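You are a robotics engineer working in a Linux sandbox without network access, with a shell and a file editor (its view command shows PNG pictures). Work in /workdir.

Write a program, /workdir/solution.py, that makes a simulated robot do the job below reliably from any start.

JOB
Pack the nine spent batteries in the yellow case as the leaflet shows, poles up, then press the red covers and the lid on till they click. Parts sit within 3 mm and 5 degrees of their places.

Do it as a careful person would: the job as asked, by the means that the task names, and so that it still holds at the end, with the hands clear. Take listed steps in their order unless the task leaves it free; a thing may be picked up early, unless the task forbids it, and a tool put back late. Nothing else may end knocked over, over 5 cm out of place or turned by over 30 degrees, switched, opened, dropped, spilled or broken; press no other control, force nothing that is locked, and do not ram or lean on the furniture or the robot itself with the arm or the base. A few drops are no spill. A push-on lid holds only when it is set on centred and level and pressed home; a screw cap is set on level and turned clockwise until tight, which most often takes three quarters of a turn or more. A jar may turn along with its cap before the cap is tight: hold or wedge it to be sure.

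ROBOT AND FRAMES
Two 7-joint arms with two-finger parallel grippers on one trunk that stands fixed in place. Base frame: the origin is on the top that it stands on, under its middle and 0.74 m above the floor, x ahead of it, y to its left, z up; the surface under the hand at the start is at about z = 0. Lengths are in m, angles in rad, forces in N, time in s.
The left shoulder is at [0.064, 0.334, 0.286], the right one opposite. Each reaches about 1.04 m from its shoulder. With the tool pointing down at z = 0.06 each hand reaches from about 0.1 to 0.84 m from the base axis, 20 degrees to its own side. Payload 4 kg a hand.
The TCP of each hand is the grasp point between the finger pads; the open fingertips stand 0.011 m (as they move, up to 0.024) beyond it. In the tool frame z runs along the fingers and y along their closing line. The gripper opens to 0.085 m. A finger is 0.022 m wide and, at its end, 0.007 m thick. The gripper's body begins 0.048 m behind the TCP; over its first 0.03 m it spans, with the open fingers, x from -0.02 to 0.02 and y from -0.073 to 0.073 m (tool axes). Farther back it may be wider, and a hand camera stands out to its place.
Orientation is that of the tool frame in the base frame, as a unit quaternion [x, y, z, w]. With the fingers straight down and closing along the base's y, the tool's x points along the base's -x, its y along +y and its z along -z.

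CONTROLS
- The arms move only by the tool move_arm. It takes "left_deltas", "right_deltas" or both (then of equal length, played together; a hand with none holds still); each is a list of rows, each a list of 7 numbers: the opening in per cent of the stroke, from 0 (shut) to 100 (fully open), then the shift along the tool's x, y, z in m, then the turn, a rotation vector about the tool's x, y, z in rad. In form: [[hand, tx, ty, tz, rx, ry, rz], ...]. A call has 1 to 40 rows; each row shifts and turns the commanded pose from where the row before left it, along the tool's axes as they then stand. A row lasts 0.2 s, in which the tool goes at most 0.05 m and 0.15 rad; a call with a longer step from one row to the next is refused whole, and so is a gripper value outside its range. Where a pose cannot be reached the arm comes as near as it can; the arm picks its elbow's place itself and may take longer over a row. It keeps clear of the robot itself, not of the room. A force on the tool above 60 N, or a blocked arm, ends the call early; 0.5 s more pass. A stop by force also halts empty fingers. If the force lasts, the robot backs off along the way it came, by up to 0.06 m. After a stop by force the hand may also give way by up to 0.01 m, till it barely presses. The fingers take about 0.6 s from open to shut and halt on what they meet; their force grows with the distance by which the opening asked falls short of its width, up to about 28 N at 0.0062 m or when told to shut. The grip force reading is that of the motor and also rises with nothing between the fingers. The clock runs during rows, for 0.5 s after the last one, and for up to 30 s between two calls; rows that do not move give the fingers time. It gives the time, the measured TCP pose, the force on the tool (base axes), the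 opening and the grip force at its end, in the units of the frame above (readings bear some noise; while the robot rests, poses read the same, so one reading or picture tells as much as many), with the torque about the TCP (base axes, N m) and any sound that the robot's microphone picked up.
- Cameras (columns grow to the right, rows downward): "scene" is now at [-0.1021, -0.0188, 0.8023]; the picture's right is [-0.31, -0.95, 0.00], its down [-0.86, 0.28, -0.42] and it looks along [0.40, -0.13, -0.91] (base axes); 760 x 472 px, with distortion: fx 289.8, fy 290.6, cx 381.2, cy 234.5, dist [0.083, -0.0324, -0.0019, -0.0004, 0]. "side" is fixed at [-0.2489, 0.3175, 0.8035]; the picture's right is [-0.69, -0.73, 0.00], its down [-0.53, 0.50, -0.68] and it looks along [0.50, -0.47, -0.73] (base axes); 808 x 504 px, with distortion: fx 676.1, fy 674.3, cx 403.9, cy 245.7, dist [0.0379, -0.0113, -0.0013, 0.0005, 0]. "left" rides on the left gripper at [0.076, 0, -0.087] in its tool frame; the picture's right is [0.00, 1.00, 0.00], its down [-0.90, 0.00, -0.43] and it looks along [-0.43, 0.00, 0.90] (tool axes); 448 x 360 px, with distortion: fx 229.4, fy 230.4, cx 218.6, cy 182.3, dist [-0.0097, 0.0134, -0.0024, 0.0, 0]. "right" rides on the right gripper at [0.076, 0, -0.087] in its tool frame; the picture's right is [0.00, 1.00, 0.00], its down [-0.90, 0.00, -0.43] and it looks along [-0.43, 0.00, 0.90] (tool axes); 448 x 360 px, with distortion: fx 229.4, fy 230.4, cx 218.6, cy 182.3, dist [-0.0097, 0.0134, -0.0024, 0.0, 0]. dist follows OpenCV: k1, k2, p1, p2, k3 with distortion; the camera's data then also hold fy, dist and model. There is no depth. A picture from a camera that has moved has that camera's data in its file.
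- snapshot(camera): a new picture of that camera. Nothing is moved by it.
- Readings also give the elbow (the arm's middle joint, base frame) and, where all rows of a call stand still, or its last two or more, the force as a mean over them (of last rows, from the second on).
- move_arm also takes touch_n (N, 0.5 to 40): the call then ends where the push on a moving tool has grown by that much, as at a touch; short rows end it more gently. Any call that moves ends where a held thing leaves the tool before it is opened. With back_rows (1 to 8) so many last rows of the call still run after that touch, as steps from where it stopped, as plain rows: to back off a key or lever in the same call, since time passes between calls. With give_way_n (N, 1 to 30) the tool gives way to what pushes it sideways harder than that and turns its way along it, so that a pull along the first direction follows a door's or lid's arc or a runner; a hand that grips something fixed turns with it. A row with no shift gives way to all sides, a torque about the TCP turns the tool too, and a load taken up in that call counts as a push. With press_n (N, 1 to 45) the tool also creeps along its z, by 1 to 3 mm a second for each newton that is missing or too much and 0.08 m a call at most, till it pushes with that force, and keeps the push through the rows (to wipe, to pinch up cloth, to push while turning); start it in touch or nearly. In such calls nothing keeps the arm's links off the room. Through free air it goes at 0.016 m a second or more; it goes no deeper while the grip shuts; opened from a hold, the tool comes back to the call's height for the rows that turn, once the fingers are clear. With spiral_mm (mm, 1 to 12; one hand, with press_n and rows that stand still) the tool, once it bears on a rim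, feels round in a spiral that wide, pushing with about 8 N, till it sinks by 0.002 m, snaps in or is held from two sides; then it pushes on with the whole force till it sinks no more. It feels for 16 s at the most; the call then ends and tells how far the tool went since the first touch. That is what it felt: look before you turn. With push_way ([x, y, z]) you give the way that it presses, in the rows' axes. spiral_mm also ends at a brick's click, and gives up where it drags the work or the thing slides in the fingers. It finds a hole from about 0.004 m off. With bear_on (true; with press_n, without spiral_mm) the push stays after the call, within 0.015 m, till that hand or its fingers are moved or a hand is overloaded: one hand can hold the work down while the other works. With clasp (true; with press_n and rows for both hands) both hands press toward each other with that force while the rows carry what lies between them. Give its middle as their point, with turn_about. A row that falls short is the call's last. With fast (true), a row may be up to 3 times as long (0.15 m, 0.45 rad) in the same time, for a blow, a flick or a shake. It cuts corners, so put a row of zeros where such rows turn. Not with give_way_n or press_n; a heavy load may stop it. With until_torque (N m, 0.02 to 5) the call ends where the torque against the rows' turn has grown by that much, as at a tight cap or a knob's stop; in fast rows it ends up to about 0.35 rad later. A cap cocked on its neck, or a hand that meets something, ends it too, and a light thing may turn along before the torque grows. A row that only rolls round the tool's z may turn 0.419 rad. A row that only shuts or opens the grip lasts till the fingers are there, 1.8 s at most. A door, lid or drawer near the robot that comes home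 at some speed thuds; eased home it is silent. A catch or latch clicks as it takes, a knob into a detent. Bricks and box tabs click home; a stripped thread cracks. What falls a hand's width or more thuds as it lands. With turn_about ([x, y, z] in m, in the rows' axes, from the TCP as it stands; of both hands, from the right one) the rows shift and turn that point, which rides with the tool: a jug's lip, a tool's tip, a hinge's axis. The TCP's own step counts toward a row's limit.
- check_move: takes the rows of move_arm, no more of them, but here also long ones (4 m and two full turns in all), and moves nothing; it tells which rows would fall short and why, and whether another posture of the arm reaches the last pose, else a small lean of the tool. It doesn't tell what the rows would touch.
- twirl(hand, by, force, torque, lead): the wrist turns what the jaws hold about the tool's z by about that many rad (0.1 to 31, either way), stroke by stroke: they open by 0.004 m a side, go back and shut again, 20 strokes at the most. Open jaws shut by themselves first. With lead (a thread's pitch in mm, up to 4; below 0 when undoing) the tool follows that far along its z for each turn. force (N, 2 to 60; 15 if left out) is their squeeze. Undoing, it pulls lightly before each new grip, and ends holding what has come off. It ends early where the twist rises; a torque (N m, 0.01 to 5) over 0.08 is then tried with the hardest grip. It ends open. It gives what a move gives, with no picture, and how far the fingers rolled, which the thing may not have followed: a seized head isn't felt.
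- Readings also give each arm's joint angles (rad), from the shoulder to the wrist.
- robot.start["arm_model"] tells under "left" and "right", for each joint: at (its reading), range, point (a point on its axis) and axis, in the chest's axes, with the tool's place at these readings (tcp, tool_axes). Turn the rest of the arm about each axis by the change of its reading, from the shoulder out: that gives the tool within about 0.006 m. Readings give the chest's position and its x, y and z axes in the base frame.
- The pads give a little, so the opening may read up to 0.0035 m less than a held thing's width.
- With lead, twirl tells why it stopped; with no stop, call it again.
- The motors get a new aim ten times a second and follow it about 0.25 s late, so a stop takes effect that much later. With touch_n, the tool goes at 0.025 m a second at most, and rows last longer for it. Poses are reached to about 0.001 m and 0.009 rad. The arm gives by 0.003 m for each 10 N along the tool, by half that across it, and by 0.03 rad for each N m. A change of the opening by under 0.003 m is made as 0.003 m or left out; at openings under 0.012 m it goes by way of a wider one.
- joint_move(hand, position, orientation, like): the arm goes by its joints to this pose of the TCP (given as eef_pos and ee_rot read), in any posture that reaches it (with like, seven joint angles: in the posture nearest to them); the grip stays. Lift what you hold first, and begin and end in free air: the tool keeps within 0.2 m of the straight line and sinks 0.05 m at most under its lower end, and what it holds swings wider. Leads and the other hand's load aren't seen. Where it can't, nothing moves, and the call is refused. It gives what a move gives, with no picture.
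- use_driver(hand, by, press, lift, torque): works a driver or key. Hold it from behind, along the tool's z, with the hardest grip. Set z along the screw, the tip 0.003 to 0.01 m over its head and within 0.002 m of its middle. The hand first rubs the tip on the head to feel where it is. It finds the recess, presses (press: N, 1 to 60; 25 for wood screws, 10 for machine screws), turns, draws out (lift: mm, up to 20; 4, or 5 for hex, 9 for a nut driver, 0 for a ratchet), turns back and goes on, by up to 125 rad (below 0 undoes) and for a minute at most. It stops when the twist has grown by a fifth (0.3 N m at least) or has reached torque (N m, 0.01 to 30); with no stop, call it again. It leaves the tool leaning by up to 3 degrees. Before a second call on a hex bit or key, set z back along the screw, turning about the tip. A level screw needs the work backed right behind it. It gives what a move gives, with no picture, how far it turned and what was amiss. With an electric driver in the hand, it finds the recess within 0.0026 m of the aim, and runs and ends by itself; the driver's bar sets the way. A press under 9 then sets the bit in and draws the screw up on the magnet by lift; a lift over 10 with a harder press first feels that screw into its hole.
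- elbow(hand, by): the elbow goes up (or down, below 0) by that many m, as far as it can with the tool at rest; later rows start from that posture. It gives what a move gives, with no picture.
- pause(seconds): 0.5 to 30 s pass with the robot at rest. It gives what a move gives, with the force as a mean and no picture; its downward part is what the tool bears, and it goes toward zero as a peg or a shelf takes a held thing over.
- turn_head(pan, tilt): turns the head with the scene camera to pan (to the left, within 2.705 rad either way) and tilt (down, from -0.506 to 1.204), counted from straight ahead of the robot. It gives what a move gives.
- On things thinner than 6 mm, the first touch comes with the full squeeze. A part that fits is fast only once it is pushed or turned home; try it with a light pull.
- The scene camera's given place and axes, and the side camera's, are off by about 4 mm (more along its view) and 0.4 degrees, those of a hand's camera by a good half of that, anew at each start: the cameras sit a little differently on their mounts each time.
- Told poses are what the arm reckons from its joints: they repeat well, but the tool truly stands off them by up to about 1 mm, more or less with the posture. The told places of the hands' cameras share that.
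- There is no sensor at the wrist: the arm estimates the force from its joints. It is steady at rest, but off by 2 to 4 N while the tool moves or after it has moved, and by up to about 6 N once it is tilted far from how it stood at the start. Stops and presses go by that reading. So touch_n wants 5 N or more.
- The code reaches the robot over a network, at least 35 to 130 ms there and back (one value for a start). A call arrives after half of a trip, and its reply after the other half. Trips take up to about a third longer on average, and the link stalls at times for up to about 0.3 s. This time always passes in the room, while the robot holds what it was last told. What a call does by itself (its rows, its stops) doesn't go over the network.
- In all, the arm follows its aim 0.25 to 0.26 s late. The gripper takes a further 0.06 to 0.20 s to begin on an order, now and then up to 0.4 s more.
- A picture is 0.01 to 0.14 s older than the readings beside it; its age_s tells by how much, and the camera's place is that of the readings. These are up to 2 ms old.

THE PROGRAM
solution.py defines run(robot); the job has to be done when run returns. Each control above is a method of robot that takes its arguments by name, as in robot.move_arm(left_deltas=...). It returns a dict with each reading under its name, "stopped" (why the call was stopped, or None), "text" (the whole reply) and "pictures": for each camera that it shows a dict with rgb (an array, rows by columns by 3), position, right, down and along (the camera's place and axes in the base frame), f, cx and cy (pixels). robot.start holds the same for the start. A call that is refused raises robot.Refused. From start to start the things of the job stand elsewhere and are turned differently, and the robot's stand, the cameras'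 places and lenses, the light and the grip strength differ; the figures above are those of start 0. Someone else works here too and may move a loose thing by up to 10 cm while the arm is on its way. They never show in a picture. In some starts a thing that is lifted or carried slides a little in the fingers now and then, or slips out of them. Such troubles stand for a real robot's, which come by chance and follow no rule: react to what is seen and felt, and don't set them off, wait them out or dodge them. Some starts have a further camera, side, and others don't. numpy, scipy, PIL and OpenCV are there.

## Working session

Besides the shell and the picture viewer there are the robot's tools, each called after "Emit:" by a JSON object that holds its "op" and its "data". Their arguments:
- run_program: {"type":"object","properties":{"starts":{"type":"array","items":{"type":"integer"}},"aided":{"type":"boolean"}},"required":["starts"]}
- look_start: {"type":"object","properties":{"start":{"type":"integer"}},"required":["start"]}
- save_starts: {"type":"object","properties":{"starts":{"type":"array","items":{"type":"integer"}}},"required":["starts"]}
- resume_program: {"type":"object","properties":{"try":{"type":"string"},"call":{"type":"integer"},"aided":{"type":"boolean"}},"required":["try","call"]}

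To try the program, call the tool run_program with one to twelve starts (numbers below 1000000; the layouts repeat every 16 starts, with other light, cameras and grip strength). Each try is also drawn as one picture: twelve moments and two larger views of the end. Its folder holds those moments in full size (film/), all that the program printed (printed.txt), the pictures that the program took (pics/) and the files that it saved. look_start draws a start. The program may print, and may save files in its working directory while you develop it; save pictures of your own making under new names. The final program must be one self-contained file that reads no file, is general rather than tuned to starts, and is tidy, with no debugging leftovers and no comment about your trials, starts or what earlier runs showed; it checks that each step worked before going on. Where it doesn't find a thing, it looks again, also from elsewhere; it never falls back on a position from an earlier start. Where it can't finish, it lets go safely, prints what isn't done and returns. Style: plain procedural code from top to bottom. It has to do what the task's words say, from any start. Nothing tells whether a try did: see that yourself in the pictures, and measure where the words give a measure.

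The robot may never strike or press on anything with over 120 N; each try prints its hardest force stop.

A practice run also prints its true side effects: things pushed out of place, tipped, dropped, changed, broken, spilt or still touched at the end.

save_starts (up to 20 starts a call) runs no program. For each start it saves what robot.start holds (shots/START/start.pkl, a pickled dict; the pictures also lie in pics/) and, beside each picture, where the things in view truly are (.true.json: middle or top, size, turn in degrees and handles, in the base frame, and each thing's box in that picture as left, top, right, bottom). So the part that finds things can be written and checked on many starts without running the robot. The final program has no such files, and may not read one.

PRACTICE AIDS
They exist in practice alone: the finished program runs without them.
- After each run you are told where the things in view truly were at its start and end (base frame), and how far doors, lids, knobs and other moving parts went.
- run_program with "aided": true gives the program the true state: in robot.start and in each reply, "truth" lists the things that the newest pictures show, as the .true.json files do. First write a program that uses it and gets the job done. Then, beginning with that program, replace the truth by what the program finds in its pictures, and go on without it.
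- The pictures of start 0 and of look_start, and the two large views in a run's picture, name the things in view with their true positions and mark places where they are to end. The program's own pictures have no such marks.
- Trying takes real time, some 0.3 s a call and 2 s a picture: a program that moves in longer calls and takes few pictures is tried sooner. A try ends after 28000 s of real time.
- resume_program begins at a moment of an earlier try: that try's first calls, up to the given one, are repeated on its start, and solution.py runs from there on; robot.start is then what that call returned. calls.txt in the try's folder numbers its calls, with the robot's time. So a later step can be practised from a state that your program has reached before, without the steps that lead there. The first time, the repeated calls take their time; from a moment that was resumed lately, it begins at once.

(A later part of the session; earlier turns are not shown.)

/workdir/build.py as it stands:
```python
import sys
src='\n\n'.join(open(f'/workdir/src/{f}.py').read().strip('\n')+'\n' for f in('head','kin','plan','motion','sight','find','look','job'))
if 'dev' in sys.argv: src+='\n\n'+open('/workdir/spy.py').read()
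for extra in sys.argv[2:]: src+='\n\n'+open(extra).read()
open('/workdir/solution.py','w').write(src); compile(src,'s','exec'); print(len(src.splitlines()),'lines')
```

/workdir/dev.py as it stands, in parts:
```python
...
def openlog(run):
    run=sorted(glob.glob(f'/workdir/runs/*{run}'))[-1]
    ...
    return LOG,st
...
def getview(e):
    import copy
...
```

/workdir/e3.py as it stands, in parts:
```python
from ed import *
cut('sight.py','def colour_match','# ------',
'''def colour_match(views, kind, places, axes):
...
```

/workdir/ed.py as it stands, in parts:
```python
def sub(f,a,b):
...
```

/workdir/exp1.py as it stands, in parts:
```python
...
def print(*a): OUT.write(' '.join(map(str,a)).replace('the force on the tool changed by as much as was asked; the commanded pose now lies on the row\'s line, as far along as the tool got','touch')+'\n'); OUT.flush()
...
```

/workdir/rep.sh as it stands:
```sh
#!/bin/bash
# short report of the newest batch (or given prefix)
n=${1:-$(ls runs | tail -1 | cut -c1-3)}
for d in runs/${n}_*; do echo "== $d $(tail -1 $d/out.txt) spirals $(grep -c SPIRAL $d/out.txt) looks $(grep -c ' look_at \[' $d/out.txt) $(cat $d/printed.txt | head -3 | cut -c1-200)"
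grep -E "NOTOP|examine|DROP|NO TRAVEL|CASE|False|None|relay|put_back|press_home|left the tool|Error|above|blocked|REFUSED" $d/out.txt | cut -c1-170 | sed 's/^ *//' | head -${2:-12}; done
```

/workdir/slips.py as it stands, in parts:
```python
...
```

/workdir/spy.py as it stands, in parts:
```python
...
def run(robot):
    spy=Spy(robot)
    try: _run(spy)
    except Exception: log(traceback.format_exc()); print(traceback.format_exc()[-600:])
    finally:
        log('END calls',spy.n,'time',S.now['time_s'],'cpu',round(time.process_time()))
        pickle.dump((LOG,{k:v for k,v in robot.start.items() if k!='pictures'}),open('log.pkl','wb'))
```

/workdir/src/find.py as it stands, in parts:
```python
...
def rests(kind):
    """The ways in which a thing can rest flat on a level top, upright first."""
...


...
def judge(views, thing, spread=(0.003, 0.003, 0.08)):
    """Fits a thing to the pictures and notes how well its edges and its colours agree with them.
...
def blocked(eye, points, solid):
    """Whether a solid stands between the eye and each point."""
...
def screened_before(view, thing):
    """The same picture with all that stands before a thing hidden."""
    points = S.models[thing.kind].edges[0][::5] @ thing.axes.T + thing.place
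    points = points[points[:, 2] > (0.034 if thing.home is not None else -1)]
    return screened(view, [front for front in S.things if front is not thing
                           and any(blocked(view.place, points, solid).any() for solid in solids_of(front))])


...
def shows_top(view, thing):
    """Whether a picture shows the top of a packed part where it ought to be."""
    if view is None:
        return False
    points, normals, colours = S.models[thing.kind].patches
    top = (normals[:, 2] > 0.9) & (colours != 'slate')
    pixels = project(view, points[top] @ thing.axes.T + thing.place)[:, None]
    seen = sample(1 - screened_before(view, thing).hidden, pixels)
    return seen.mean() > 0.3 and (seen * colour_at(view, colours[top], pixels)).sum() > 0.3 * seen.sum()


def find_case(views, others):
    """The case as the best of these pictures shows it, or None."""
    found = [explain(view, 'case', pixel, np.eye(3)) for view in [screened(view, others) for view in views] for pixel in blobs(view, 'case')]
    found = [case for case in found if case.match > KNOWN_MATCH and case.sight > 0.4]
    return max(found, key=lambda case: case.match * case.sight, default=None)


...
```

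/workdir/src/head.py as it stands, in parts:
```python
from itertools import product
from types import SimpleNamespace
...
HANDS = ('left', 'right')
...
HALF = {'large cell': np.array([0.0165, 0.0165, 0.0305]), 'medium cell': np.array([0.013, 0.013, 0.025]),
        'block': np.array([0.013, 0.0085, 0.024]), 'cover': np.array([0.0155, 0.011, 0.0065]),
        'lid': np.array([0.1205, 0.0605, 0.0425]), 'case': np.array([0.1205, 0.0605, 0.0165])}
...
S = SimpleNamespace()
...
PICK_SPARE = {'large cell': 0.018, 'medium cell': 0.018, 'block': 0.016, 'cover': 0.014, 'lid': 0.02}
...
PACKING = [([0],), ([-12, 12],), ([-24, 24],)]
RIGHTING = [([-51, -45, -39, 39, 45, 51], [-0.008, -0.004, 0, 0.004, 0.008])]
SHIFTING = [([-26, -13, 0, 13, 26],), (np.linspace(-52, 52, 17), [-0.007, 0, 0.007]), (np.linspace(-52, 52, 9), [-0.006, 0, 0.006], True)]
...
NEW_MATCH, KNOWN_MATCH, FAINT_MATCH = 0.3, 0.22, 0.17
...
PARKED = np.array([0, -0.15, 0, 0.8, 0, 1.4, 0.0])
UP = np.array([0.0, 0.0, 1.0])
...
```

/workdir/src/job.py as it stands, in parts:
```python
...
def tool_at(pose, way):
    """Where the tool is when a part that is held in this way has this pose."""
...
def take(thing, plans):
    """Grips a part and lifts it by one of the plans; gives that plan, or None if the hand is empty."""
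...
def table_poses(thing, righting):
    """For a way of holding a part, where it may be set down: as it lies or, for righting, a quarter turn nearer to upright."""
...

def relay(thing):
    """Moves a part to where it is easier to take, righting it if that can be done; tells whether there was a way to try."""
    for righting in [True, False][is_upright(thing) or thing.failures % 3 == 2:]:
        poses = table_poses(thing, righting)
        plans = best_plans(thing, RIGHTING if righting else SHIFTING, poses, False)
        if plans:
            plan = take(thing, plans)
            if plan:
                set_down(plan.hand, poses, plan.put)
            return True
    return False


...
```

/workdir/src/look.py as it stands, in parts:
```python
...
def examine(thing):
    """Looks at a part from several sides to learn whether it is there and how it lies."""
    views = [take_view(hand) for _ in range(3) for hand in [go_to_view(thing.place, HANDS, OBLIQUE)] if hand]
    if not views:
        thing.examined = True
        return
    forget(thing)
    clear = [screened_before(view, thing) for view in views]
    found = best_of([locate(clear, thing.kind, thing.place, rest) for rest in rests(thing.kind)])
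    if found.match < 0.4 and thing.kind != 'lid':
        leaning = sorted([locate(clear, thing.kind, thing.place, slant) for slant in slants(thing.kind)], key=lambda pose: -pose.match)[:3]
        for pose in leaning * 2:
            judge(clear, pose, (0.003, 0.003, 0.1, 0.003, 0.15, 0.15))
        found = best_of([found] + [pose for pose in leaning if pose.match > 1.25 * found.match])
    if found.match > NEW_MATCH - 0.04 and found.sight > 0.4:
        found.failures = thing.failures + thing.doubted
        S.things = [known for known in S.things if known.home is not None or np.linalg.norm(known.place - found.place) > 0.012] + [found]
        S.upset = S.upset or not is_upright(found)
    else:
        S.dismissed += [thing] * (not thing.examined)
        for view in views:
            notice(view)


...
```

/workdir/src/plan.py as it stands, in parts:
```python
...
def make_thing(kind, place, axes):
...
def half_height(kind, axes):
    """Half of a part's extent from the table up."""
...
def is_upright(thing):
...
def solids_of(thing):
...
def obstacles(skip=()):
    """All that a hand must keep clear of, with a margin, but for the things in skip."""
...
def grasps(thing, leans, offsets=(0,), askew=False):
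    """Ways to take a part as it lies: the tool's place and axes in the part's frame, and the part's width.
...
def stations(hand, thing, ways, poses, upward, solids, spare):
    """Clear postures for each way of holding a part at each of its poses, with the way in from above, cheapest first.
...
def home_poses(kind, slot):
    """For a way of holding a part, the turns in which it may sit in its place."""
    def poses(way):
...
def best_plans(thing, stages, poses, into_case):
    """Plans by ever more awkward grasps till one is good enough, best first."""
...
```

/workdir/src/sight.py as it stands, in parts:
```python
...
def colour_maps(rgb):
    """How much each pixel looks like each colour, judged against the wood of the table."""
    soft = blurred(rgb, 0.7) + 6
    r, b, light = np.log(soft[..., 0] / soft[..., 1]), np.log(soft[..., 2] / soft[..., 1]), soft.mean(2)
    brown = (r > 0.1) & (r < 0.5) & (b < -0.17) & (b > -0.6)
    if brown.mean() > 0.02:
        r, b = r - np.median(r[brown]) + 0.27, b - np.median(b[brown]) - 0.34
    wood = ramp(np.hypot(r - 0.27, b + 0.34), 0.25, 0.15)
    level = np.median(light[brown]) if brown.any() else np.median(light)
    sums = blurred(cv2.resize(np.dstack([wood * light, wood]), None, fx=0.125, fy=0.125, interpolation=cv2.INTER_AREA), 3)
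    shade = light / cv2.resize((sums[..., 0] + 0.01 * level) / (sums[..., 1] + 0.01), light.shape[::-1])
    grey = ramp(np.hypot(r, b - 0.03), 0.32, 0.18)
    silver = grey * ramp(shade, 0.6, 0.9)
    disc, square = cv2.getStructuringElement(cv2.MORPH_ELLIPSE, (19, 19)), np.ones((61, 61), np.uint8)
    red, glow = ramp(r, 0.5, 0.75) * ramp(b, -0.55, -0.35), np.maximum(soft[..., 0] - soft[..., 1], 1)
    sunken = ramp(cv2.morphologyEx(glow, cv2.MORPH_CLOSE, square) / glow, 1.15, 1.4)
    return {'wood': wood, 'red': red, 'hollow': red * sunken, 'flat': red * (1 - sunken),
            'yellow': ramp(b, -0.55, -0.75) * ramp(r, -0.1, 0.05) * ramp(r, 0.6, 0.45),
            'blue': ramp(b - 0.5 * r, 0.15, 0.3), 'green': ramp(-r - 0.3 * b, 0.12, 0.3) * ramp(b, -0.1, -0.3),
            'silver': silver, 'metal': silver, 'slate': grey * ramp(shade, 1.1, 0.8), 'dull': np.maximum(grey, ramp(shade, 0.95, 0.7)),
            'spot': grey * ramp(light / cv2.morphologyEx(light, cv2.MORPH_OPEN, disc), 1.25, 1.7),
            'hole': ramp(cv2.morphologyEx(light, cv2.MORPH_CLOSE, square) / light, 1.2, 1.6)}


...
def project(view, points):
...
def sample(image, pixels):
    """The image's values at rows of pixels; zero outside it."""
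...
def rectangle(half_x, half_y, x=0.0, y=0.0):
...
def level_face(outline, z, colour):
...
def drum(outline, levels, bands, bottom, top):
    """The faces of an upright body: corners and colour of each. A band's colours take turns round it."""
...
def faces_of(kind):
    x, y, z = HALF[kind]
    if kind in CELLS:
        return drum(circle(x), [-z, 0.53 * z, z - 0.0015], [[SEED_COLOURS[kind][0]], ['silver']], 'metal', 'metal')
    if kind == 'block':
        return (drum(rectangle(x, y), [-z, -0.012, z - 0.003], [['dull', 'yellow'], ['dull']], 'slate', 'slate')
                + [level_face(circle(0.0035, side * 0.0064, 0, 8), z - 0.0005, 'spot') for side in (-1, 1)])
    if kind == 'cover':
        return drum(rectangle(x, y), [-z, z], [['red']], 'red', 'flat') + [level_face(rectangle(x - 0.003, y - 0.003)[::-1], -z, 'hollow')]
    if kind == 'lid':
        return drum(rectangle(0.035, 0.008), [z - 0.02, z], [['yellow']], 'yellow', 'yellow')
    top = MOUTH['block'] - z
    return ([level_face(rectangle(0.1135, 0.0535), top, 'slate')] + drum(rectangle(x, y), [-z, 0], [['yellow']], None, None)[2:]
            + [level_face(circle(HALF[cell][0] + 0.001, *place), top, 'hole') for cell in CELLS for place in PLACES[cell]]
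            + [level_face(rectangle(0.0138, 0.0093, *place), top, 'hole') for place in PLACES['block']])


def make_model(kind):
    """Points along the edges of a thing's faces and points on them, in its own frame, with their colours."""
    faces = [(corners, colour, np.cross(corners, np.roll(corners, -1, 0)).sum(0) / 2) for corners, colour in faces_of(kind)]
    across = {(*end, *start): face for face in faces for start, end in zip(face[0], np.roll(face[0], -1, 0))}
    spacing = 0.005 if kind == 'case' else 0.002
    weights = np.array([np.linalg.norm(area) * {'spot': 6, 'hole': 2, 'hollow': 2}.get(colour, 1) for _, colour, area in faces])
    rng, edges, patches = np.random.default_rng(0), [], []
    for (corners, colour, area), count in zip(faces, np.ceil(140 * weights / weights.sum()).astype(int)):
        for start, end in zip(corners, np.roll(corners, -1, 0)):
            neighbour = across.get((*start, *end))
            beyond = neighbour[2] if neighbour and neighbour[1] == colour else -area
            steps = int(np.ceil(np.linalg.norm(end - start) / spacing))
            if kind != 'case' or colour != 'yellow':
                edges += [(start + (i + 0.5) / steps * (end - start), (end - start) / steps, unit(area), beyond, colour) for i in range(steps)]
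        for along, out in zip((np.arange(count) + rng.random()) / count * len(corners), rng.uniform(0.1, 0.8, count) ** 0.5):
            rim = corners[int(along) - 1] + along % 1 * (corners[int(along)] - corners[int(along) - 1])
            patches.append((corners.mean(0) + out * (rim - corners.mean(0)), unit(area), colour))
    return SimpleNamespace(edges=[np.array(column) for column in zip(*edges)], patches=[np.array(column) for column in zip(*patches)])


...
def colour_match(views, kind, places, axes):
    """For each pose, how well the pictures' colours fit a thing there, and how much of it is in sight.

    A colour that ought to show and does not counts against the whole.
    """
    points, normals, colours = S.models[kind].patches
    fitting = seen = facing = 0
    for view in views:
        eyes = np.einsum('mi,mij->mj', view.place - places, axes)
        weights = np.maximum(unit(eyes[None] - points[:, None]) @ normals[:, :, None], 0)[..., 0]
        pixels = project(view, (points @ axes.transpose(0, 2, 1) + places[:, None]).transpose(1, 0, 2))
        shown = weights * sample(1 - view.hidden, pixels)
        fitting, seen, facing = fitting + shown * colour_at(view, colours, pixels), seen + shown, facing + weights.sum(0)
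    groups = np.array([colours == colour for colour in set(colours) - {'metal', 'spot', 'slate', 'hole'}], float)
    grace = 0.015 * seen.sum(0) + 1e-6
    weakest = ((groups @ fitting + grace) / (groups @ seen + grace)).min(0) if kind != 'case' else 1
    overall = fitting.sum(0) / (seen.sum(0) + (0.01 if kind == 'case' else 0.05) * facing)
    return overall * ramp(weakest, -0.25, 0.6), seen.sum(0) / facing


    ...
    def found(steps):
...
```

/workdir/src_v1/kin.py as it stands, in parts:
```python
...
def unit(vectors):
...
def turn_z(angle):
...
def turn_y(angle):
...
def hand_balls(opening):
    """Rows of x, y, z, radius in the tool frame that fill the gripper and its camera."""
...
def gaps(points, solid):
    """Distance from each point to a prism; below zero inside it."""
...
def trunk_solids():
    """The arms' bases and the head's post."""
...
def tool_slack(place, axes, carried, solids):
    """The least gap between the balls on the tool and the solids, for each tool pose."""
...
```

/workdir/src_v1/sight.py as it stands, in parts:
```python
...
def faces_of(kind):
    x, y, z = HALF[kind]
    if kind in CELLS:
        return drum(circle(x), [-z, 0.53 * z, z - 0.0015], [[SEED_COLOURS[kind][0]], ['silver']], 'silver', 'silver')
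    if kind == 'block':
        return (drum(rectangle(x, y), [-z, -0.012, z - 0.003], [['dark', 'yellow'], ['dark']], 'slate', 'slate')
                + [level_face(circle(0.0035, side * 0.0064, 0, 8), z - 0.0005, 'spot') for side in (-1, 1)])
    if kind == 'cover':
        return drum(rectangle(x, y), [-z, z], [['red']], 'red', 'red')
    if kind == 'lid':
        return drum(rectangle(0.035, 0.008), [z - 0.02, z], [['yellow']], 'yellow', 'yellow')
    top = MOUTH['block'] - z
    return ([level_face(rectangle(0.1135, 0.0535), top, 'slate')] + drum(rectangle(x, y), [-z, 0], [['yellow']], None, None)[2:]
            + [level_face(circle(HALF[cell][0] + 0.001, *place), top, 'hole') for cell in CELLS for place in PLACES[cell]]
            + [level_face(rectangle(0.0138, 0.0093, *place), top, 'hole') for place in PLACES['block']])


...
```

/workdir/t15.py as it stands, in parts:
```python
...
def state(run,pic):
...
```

View /workdir/v/a.png

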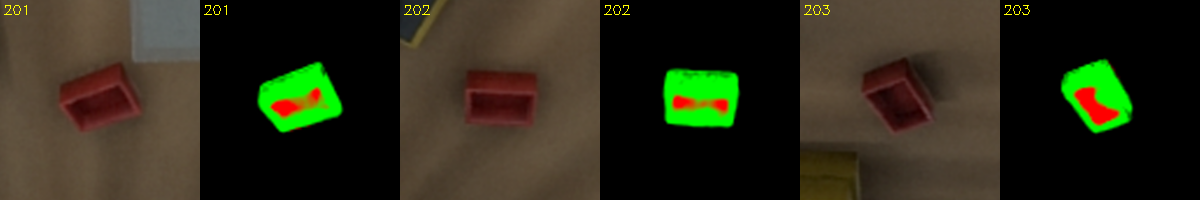

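```bash
cd /workdir && cat > e8.py <<'EOF'
from ed import *
sub('sight.py',", 'flat': red * (1 - sunken),",",")
sub('sight.py',"return drum(rectangle(x, y), [-z, z], [['red']], 'red', 'flat') + [level_face(rectangle(x - 0.003, y - 0.003)[::-1], -z, 'hollow')]","return drum(rectangle(x, y), [-z, z], [['red']], 'red', 'red')")
sub('sight.py',", 'hollow': 2}","}")
sub('sight.py',"    A colour that ought to show and does not counts against the whole.","    With a tipped part, a colour that ought to show and does not counts against the whole.")
sub('sight.py',"((groups @ fitting + grace) / (groups @ seen + grace)).min(0) if kind != 'case' else 1","np.where(axes[:, 2, 2] > 0.97, 1, ((groups @ fitting + grace) / (groups @ seen + grace)).min(0))")
sub('find.py','def find_case(','''def hollowness(views, cover, side):
    """How hollow the pictures show a cover's upper (1) or lower (-1) face; below zero where it is closed."""
    points = np.array(list(product(np.linspace(-0.6, 0.6, 7), np.linspace(-0.55, 0.55, 5), [side]))) * HALF['cover'] @ cover.axes.T + cover.place
    total = 0.0
    for view in views:
        pixels, facing = project(view, points), side * unit(view.place - cover.place) @ cover.axes[:, 2]
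        total += max(0, facing - 0.2) * (sample(1 - view.hidden, pixels) * (sample(view.colour['hollow'], pixels) - 0.1)).mean()
    return total


def find_case(''')
sub('look.py',"""    if found.match > NEW_MATCH - 0.04""","""    if thing.kind == 'cover' and hollowness(clear, found, 1) > hollowness(clear, found, -1):
        found.axes = found.axes @ turn_y(np.pi)
    if found.match > NEW_MATCH - 0.04""")
sub('job.py',"""    for righting in [True, False][is_upright(thing) or thing.failures % 3 == 2:]:
""","""    for righting in (False,) if is_upright(thing) or thing.failures % 3 == 2 else (True, False):
""")
sub('find.py',"""    pixels = project(view, points[top] @ thing.axes.T + thing.place)[:, None]
    seen = sample(1 - screened_before(view, thing).hidden, pixels)
""","""    points = points[top] @ thing.axes.T + thing.place
    pixels = project(view, points)[:, None]
    covered = np.any([blocked(view.place, points + 0.002 * UP, solid) for front in S.things if front is not thing for solid in solids_of(front)], 0)
    seen = sample(1 - view.hidden, pixels) * ~covered[:, None]
""")
sub('find.py',"    points = points[points[:, 2] > (0.034 if thing.home is not None else -1)]\n","")
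EOF
python3 e8.py; cat > t17.py <<'EOF'
exec(open('dev.py').read())
from multiprocessing import Pool
def one(run):
    LOG,st=openlog(run); out=[]
    for i,e in enumerate(LOG):
        if e[0]=='scene' or not('look_at' in e[1] or 'examine' in e[1]) or not any(t['name']=='pole cover' for t in e[4]) or (i%2 and '014' in run): continue
        v=getview(e)
        for th in v.truth:
            p=project(v,th.place)
            if th.kind=='cover' and th.place[2]<.008 and th.tilt in(0,180) and np.linalg.norm(th.place-v.place)<.35 and 100<p[0]<340 and 60<p[1]<220:
                S.things=[o for o in v.truth if o is not th and o.tilt<5]; c=screened_before(v,th); judge([c],th)
                if th.sight>.9 and th.match>.25: out.append((th.tilt,hollowness([c],th,1)/(unit(v.place-th.place)[2]-.2)+.1,run,i))
    return out
if __name__=='__main__':
    R=sum(Pool(2).map(one,['016_start1','016_start2','016_start6','016_start9','018_start4']+[f'014_start{i}' for i in(0,3,5,7,10,12,13)]),[])
    for t in(0,180):
        h=[r[1] for r in R if r[0]==t]; print(t,len(h),np.percentile(h,[0,2,10,50,90,98,100]).round(2))
EOF
python3 t17.py
```

```text
0 123 [0.   0.   0.   0.   0.   0.   0.01]
180 56 [0.02 0.08 0.39 0.61 0.81 0.87 0.9 ]
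```

```bash
cd /workdir && sed -i "s/pixels) - 0.1)).mean()/pixels) - 0.04)).mean()/" src/find.py && python3 build.py dev slips.py && sed -i 's/print(traceback.format_exc()\[-600:\])/print(traceback.format_exc()[-120:])/' spy.py && python3 build.py dev slips.py
```

```text
1780 lines
1780 lines
```

Emit:
{"op": "run_program", "data": {"starts": [4,13], "aided": true}}

```text
start 4: the program ran to its end; ended at 870 s after 507 calls; force stops 0; side effects: none; picture: runs/019_start4/film.png
truly, at the start (base frame, m): battery case middle [0.236, -0.08, 0.017], turned -91.0 degrees; large round battery middle [0.123, 0.209, 0.031], turned 18.0 degrees; large round battery middle [0.402, 0.144, 0.031], turned -51.0 degrees; large round battery middle [0.299, 0.111, 0.031], turned -79.0 degrees; medium round battery middle [0.106, 0.051, 0.025], turned 161.0 degrees; medium round battery middle [0.084, -0.021, 0.025], turned 27.0 degrees; block battery middle [0.282, -0.248, 0.024], turned -66.0 degrees; block battery middle [0.205, -0.312, 0.024], turned 13.0 degrees; block battery middle [0.276, -0.386, 0.024], turned 17.0 degrees; block battery middle [0.374, -0.257, 0.024], turned -62.0 degrees; pole cover middle [0.135, -0.196, 0.007], turned -153.0 degrees; pole cover middle [0.443, -0.345, 0.007], turned 123.0 degrees; pole cover middle [0.35, -0.314, 0.007], turned -105.0 degrees; pole cover middle [0.548, -0.369, 0.007], turned -3.0 degrees; battery case lid middle [0.4, -0.095, 0.043], turned -88.0 degrees; battery leaflet middle [0.577, -0.105, 0.133], turned -90.0 degrees
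truly, at the end (base frame, m): battery case middle [0.236, -0.08, 0.017], turned -91.0 degrees; large round battery middle [0.263, -0.087, 0.039], turned -102.0 degrees; large round battery middle [0.264, -0.04, 0.039], turned -9.0 degrees; large round battery middle [0.265, 0.008, 0.039], turned -65.0 degrees; medium round battery middle [0.262, -0.13, 0.033], turned 175.0 degrees; medium round battery middle [0.261, -0.171, 0.033], turned 101.0 degrees; block battery middle [0.203, -0.051, 0.032], turned -91.0 degrees; block battery middle [0.202, -0.107, 0.032], turned 89.0 degrees; block battery middle [0.2, -0.163, 0.032], turned -91.0 degrees; block battery middle [0.204, 0.005, 0.032], turned -91.0 degrees; pole cover middle [0.202, -0.107, 0.053], turned -91.0 degrees; pole cover middle [0.204, 0.005, 0.053], turned -91.0 degrees; pole cover middle [0.203, -0.051, 0.053], turned -91.0 degrees; pole cover middle [0.2, -0.163, 0.053], turned 89.0 degrees; battery case lid middle [0.236, -0.08, 0.059], turned -91.0 degrees

start 13: the program ran to its end; ended at 1162 s after 677 calls; force stops 0; side effects: none; picture: runs/019_start13/film.png
truly, at the start (base frame, m): battery case middle [0.273, -0.149, 0.017], turned -89.0 degrees; large round battery middle [0.39, 0.076, 0.031], turned -165.0 degrees; large round battery middle [0.319, 0.069, 0.031], turned -116.0 degrees; large round battery middle [0.466, 0.072, 0.031], turned 126.0 degrees; medium round battery middle [0.173, -0.159, 0.025], turned -140.0 degrees; medium round battery middle [0.201, 0.076, 0.025], turned -128.0 degrees; block battery middle [0.459, -0.384, 0.024], turned 60.0 degrees; block battery middle [0.47, -0.338, 0.024], turned -11.0 degrees; block battery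 middle [0.344, -0.41, 0.024], turned 92.0 degrees; block battery middle [0.176, -0.26, 0.024], turned -61.0 degrees; pole cover middle [0.134, -0.096, 0.007], turned 143.0 degrees; pole cover middle [0.169, -0.452, 0.007], turned -83.0 degrees; pole cover middle [0.338, -0.361, 0.007], turned -118.0 degrees; pole cover middle [0.134, -0.368, 0.007], turned 123.0 degrees; battery case lid middle [0.433, -0.112, 0.043], turned -83.0 degrees; battery leaflet middle [0.622, -0.136, 0.133], turned -89.0 degrees
truly, at the end (base frame, m): battery case middle [0.272, -0.149, 0.017], turned -89.0 degrees; large round battery middle [0.298, -0.108, 0.039], turned 151.0 degrees; large round battery middle [0.297, -0.061, 0.039], turned -145.0 degrees; large round battery middle [0.299, -0.155, 0.039], turned 157.0 degrees; medium round battery middle [0.301, -0.198, 0.033], turned -109.0 degrees; medium round battery middle [0.301, -0.238, 0.033], turned 0.0 degrees; block battery middle [0.237, -0.122, 0.032], turned 91.0 degrees; block battery middle [0.236, -0.065, 0.032], turned 91.0 degrees; block battery middle [0.239, -0.178, 0.032], turned -89.0 degrees; block battery middle [0.24, -0.233, 0.032], turned -89.0 degrees; pole cover middle [0.236, -0.065, 0.053], turned 91.0 degrees; pole cover middle [0.24, -0.233, 0.053], turned -89.0 degrees; pole cover middle [0.237, -0.122, 0.053], turned -89.0 degrees; pole cover middle [0.239, -0.178, 0.053], turned -89.0 degrees; battery case lid middle [0.272, -0.149, 0.059], turned -89.0 degrees
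```

```bash
cd /workdir && ./rep.sh "" 40
```

```text
== runs/019_start13 END calls 677 time 1161.8 cpu 46 spirals 4 looks 36 
look_at -> None
DROP medium cell -0.21 [0.202 0.076 0.148]
examine pic73 medium cell[175. 121.  13.]up0 m0.61 -> medium cell[175. 121.  13.]up0 m0.43 err[ 0.3  0.3 -0. ] tilt90
take -> None
relay medium cell[175. 121.  13.]up0 # 248 cpu 18
examine pic79 medium cell[190. 179.  13.]up0 m0.66 -> medium cell[186. 178.  13.]up0 m0.30 err[-0.  -0.5 -0. ] tilt90
relay medium cell[186. 178.  13.]up0 # 277 cpu 21
examine pic85 medium cell[100. 159.  13.]up0 m0.58 -> medium cell[101. 161.  13.]up0 m0.36 err[ 0.9 -0.5 -0. ] tilt90
relay medium cell[101. 161.  13.]up0 # 304 cpu 25
DROP medium cell -0.26 [0.102 0.161 0.119]
examine pic94 medium cell[149. 100.  13.]up0 m0.51 -> medium cell[149. 100.  13.]up0 m0.40 err[-0.  -0.4 -0. ] tilt90
take -> None
relay medium cell[149. 100.  13.]up0 # 342 cpu 28
DROP medium cell -0.41 [0.214 0.048 0.122]
examine pic103 medium cell[219.  40.  13.]up0 m0.48 -> medium cell[220.  41.  13.]up0 m0.51 err[ 0.4 -0.1 -0. ] tilt90
take -> None
relay medium cell[220.  41.  13.]up0 # 377 cpu 31
examine pic109 medium cell[220. 169.  24.]up1 m0.60 -> medium cell[223. 167.  25.]up1 m0.48 err[ 0.4 -0.5  0. ] tilt0
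relay cover[ 132. -369.    6.]up1 # 552 cpu 39
examine pic150 cover[ 130. -161.    6.]up1 m0.72 -> cover[ 129. -158.    6.]up1 m0.60 err[ 0.1 -0.4  0.5] tilt0 yaw0
relay cover[ 168. -453.    6.]up1 # 604 cpu 42
examine pic161 cover[ 350. -351.    6.]up1 m0.70 -> cover[ 351. -352.    6.]up1 m0.66 err[0.4 0.3 0.5] tilt0 yaw-0
CASE True [-1.977  0.663  0.   ]
CASE False [0. 0. 0.]
== runs/019_start4 END calls 507 time 870.3 cpu 39 spirals 3 looks 22 
DROP large cell -0.27 [0.404 0.143 0.149]
examine pic45 large cell[401. 122.  30.]up1 m0.26 -> large cell[401. 122.  30.]up1 m0.39 err[-0.5  0.2  0.5] tilt0
take -> None
examine pic88 cover[ 528. -367.   11.]up0 m0.17 -> cover[ 548. -371.    6.]up1 m0.59 err[-0.9  1.5  0.5] tilt0 yaw-3
CASE True [1.997 0.369 0.   ]
DROP cover -0.36 [ 0.134 -0.197  0.121]
examine pic107 cover[ 103. -215.    6.]up-1 m0.65 -> cover[ 104. -214.    6.]up1 m0.52 err[-0.3  0.2  0.5] tilt0 yaw-2
take -> None
relay cover[ 549. -372.    6.]up1 # 431 cpu 29
examine pic118 cover[280. 119.   6.]up1 m0.40 -> cover[278. 119.   6.]up1 m0.67 err[0.2 0.7 0.5] tilt0 yaw1
CASE False [0. 0. 0.]
```

```bash
cd /workdir && cat > t18.py <<'EOF'
__name__='x'
exec(open('t15.py').read())
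from multiprocessing import Pool
def one(a):
    run,n,mode=a
    LOG,_=openlog(run); pic=max(i for i,e in enumerate(LOG) if e[1].startswith('search') and i<45); state(run,pic)
    S.things=[t for t in S.things if t.kind in('case','lid')]; base=list(S.things); rng=np.random.default_rng(len(run)+n); out=[]
    S.now=dict(S.now); 
    for h in HANDS: S.now[h+'_joint angles']=PARKED
    P=S.points[(np.abs(S.points[:,1]-S.middle[1])<.34)&(S.points[:,0]>-.02)&(S.points[:,0]<.56)]
    P=P[np.min([gaps(P+[0,0,.02],s) for s in obstacles()[1:]+trunk_solids()],0)>.025]
    for k in range(n):
        kind=['cover','block','large cell','cover','block','medium cell'][k%6]; R=rests(kind); rest=R[0] if mode=='up' else R[rng.integers(1 if kind=='cover' else 2,len(R))]
        t=make_thing(kind,P[rng.integers(len(P))]+[0,0,half_height(kind,rest)],turn_z(rng.uniform(0,6.3))@rest); S.things=base+[t]; t0=time.time()
        if mode=='up': r='direct' if best_plans(t,PACKING,home_poses(kind,k%2),True) else None
        else: r='direct' if best_plans(t,RIGHTING,table_poses(t,True),False) else None
        r=r or('shift' if best_plans(t,SHIFTING,table_poses(t,False),False) else 'none')
        out.append((kind,round(float(rest[2,2])),round(float(abs(rest[2,0]))),r,run,t.place.round(3),round(np.degrees(np.arctan2(t.axes[1,1],t.axes[0,1]))),round(t.place[1]-S.side_wall,3),time.time()-t0))
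    return out
if len(sys.argv)>1 and sys.argv[1] in('up','tip'):
    from collections import Counter
    import __main__; __name__='__main__'; one.__module__='__main__'
    R=sum(Pool(2).map(one,[(f'014_start{i}',int(sys.argv[2]),sys.argv[1]) for i in(0,3,5,6,7,9,10,12,13,4)]),[])
    for k,v in sorted(Counter(r[:4] for r in R).items()): print(k,v)
    print('time',np.percentile([r[-1] for r in R],[50,90,100]).round(1))
    for r in [r for r in R if r[3]=='none'][:15]: print(r[:-1])
EOF
time python3 t18.py up 30; time python3 t18.py tip 18
```

```text
('block', 1, 0, 'direct') 94
('block', 1, 0, 'none') 1
('block', 1, 0, 'shift') 5
('cover', 1, 0, 'direct') 93
('cover', 1, 0, 'none') 1
('cover', 1, 0, 'shift') 6
('large cell', 1, 0, 'direct') 48
('large cell', 1, 0, 'shift') 2
('medium cell', 1, 0, 'direct') 48
('medium cell', 1, 0, 'shift') 2
time [0.2 0.5 2.4]
('block', 1, 0, 'none', '014_start10', array([ 0.04 , -0.42 ,  0.024]), -144, np.float64(0.087))
('cover', 1, 0, 'none', '014_start13', array([ 0.07 , -0.46 ,  0.006]), -14, np.float64(0.037))
('block', 0, 0, 'direct') 15
('block', 0, 0, 'shift') 16
('block', 0, 1, 'direct') 9
('block', 0, 1, 'none') 2
('block', 0, 1, 'shift') 18
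('cover', -1, 0, 'direct') 12
('cover', -1, 0, 'shift') 4
('cover', 0, 0, 'shift') 13
('cover', 0, 1, 'none') 1
('cover', 0, 1, 'shift') 30
('large cell', 0, 1, 'direct') 8
('large cell', 0, 1, 'shift') 22
('medium cell', 0, 1, 'direct') 5
('medium cell', 0, 1, 'none') 4
('medium cell', 0, 1, 'shift') 21
time [0.5 1.  2.7]
('medium cell', 0, 1, 'none', '014_start5', array([ 0.44 , -0.26 ,  0.013]), 121, np.float64(0.187))
('block', 0, 1, 'none', '014_start9', array([ 0.02 , -0.41 ,  0.013]), 77, np.float64(0.037))
('medium cell', 0, 1, 'none', '014_start10', array([-0.01 , -0.42 ,  0.013]), 14, np.float64(0.087))
('block', 0, 1, 'none', '014_start12', array([ 0.16 , -0.28 ,  0.013]), 71, np.float64(0.377))
('medium cell', 0, 1, 'none', '014_start13', array([-0.01 , -0.41 ,  0.013]), 14, np.float64(0.087))
('medium cell', 0, 1, 'none', '014_start13', array([ 0.16 , -0.46 ,  0.013]), -6, np.float64(0.037))
('cover', 0, 1, 'none', '014_start4', array([ 0.09 , -0.4  ,  0.016]), -52, np.float64(0.057))
real	0m41.557s
user	1m20.026s
sys	0m1.596s

real	1m3.450s
user	1m49.212s
sys	0m1.148s
```

```bash
cd /workdir && cat > t19.py <<'EOF'
__name__='x'
exec(open('t15.py').read())
run='014_start13'; LOG,_=openlog(run); state(run,25); S.things=[t for t in S.things if t.kind in('case','lid')]; base=list(S.things)
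for kind,ri in(('cover',1),('cover',2),('cover',3),('medium cell',2),('block',2),('block',3)):
    rest=rests(kind)[ri]; t=make_thing(kind,[.3,.08,half_height(kind,rest)],rest); S.things=base+[t]; poses=table_poses(t,True); ok=[]
    for lean in (-51,-45,-39,39,45,51):
      for off in np.arange(-.016,.017,.002):
        for w in grasps(t,[lean],[off]):
            if poses(w):
                p,a=tool_at((t.place,t.axes),w); s=tool_slack(p[None],a[None],hand_balls(w.width+.014),obstacles([t])[:1])[0]
                ok.append((lean,round(w.width*1e3),s>0,round(off*1e3)))
    D={}
    for o in ok: D.setdefault(o[:3],set()).add(o[3])
    print(kind,ri,'; '.join(f'L{k[0]} w{k[1]} {"" if k[2] else "X"}{min(v)}..{max(v)}' for k,v in D.items()))
    res=[]
    for yaw in range(0,360,30):
        t.axes=turn_z(np.radians(yaw))@rest; poses=table_poses(t,True); ways=[w for w in grasps(t,*RIGHTING[0]) if poses(w)]
        res.append('/'.join(str(len({s.way for s in stations(h,t,ways,lambda w:[(t.place,t.axes)],False,obstacles([t]),PICK_SPARE[kind])})) for h in HANDS)+('+' if best_plans(t,RIGHTING,poses,False) else '-'))
    print('   ',*res)
EOF
python3 t19.py
```

```text
cover 1 L-51 w31 -16..-6; L-51 w22 -16..-2; L-45 w31 -16..-6; L-45 w22 -16..-2; L-39 w31 -16..-6; L-39 w22 -16..-2; L39 w22 2..16; L39 w31 6..16; L45 w22 2..16; L45 w31 6..16; L51 w22 2..16; L51 w31 6..16
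    16/14+ 20/6+ 7/1+ 10/10+ 10/3+ 5/2+ 16/14+ 20/6+ 7/1+ 10/10+ 10/3+ 5/2+
cover 2 L-51 w22 -16..-12; L-45 w22 -16..-12; L-39 w22 -16..-10; L39 w22 10..16; L45 w22 12..16; L51 w22 12..16
    0/0- 0/0- 0/0- 0/0- 0/0- 0/0- 0/0- 0/0- 0/0- 0/0- 0/0- 0/0-
cover 3 L-51 w31 -16..-12; L-45 w31 -16..-10; L-39 w31 -16..-10; L39 w31 10..16; L45 w31 10..16; L51 w31 12..16
    0/0- 0/0- 0/0- 0/0- 0/0- 0/0- 0/0- 0/0- 0/0- 0/0- 0/0- 0/0-
medium cell 2 L-51 w26 -16..6; L-45 w26 -16..6; L-39 w26 -16..6; L39 w26 -6..16; L45 w26 -6..16; L51 w26 -6..16
    22/16+ 24/0+ 7/0+ 0/0- 0/0- 0/0- 8/8+ 17/13+ 8/0+ 9/8+ 0/0- 5/5+
block 2 L-51 w17 -16..6; L-45 w17 -16..6; L-39 w17 -16..6; L39 w17 -6..16; L45 w17 -6..16; L51 w17 -6..16
    22/16+ 24/0+ 7/0+ 0/0- 0/0- 0/0- 8/8+ 17/13+ 12/0+ 14/12+ 0/0- 6/6+
block 3 L-51 w26 -16..6; L-45 w26 -16..8; L-39 w26 -16..8; L39 w26 -8..16; L45 w26 -8..16; L51 w26 -6..16
    26/20+ 28/0+ 8/0+ 0/0- 0/0- 0/0- 10/10+ 20/16+ 10/0+ 11/10+ 0/0- 7/7+
```

```bash
cd /workdir && cat > e9.py <<'EOF'
from ed import *
sub('head.py',"[-0.008, -0.004, 0, 0.004, 0.008]","[-0.012, -0.007, -0.003, 0, 0.003, 0.007, 0.012]")
sub('job.py','def relay(','''def leads_on(thing, pose):
    """Whether a part that is set down at this pose is upright or can be taken for righting."""
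    later = make_thing(thing.kind, *pose)
    if is_upright(later):
        return True
    ways = list(filter(table_poses(later, True), grasps(later, *RIGHTING[0])))
    return any(stations(hand, later, ways, lambda way: [pose], False, obstacles([thing]), PICK_SPARE[thing.kind]) for hand in HANDS)


def relay(''')
sub('job.py',"""            plan = take(thing, plans)
            if plan:
                set_down""","""            plan = take(thing, list(islice((plan for plan in plans[:160:4] if leads_on(thing, plan.put.pose)), 4)) + plans)
            if plan:
                set_down""")
sub('head.py',"import product","import islice, product")
EOF
python3 e9.py; python3 t18.py tip 12 | head -16; python3 build.py dev slips.py
```

```text
('block', 0, 0, 'direct') 10
('block', 0, 0, 'none') 2
('block', 0, 0, 'shift') 12
('block', 0, 1, 'direct') 6
('block', 0, 1, 'shift') 10
('cover', -1, 0, 'direct') 3
('cover', 0, 0, 'direct') 8
('cover', 0, 0, 'shift') 9
('cover', 0, 1, 'direct') 11
('cover', 0, 1, 'shift') 9
('large cell', 0, 1, 'direct') 7
('large cell', 0, 1, 'shift') 13
('medium cell', 0, 1, 'direct') 10
('medium cell', 0, 1, 'shift') 10
time [0.5 1.  1.3]
('block', 0, 0, 'none', '014_start0', array([ 0.13 , -0.42 ,  0.009]), -147, np.float64(0.032))
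1789 lines
```

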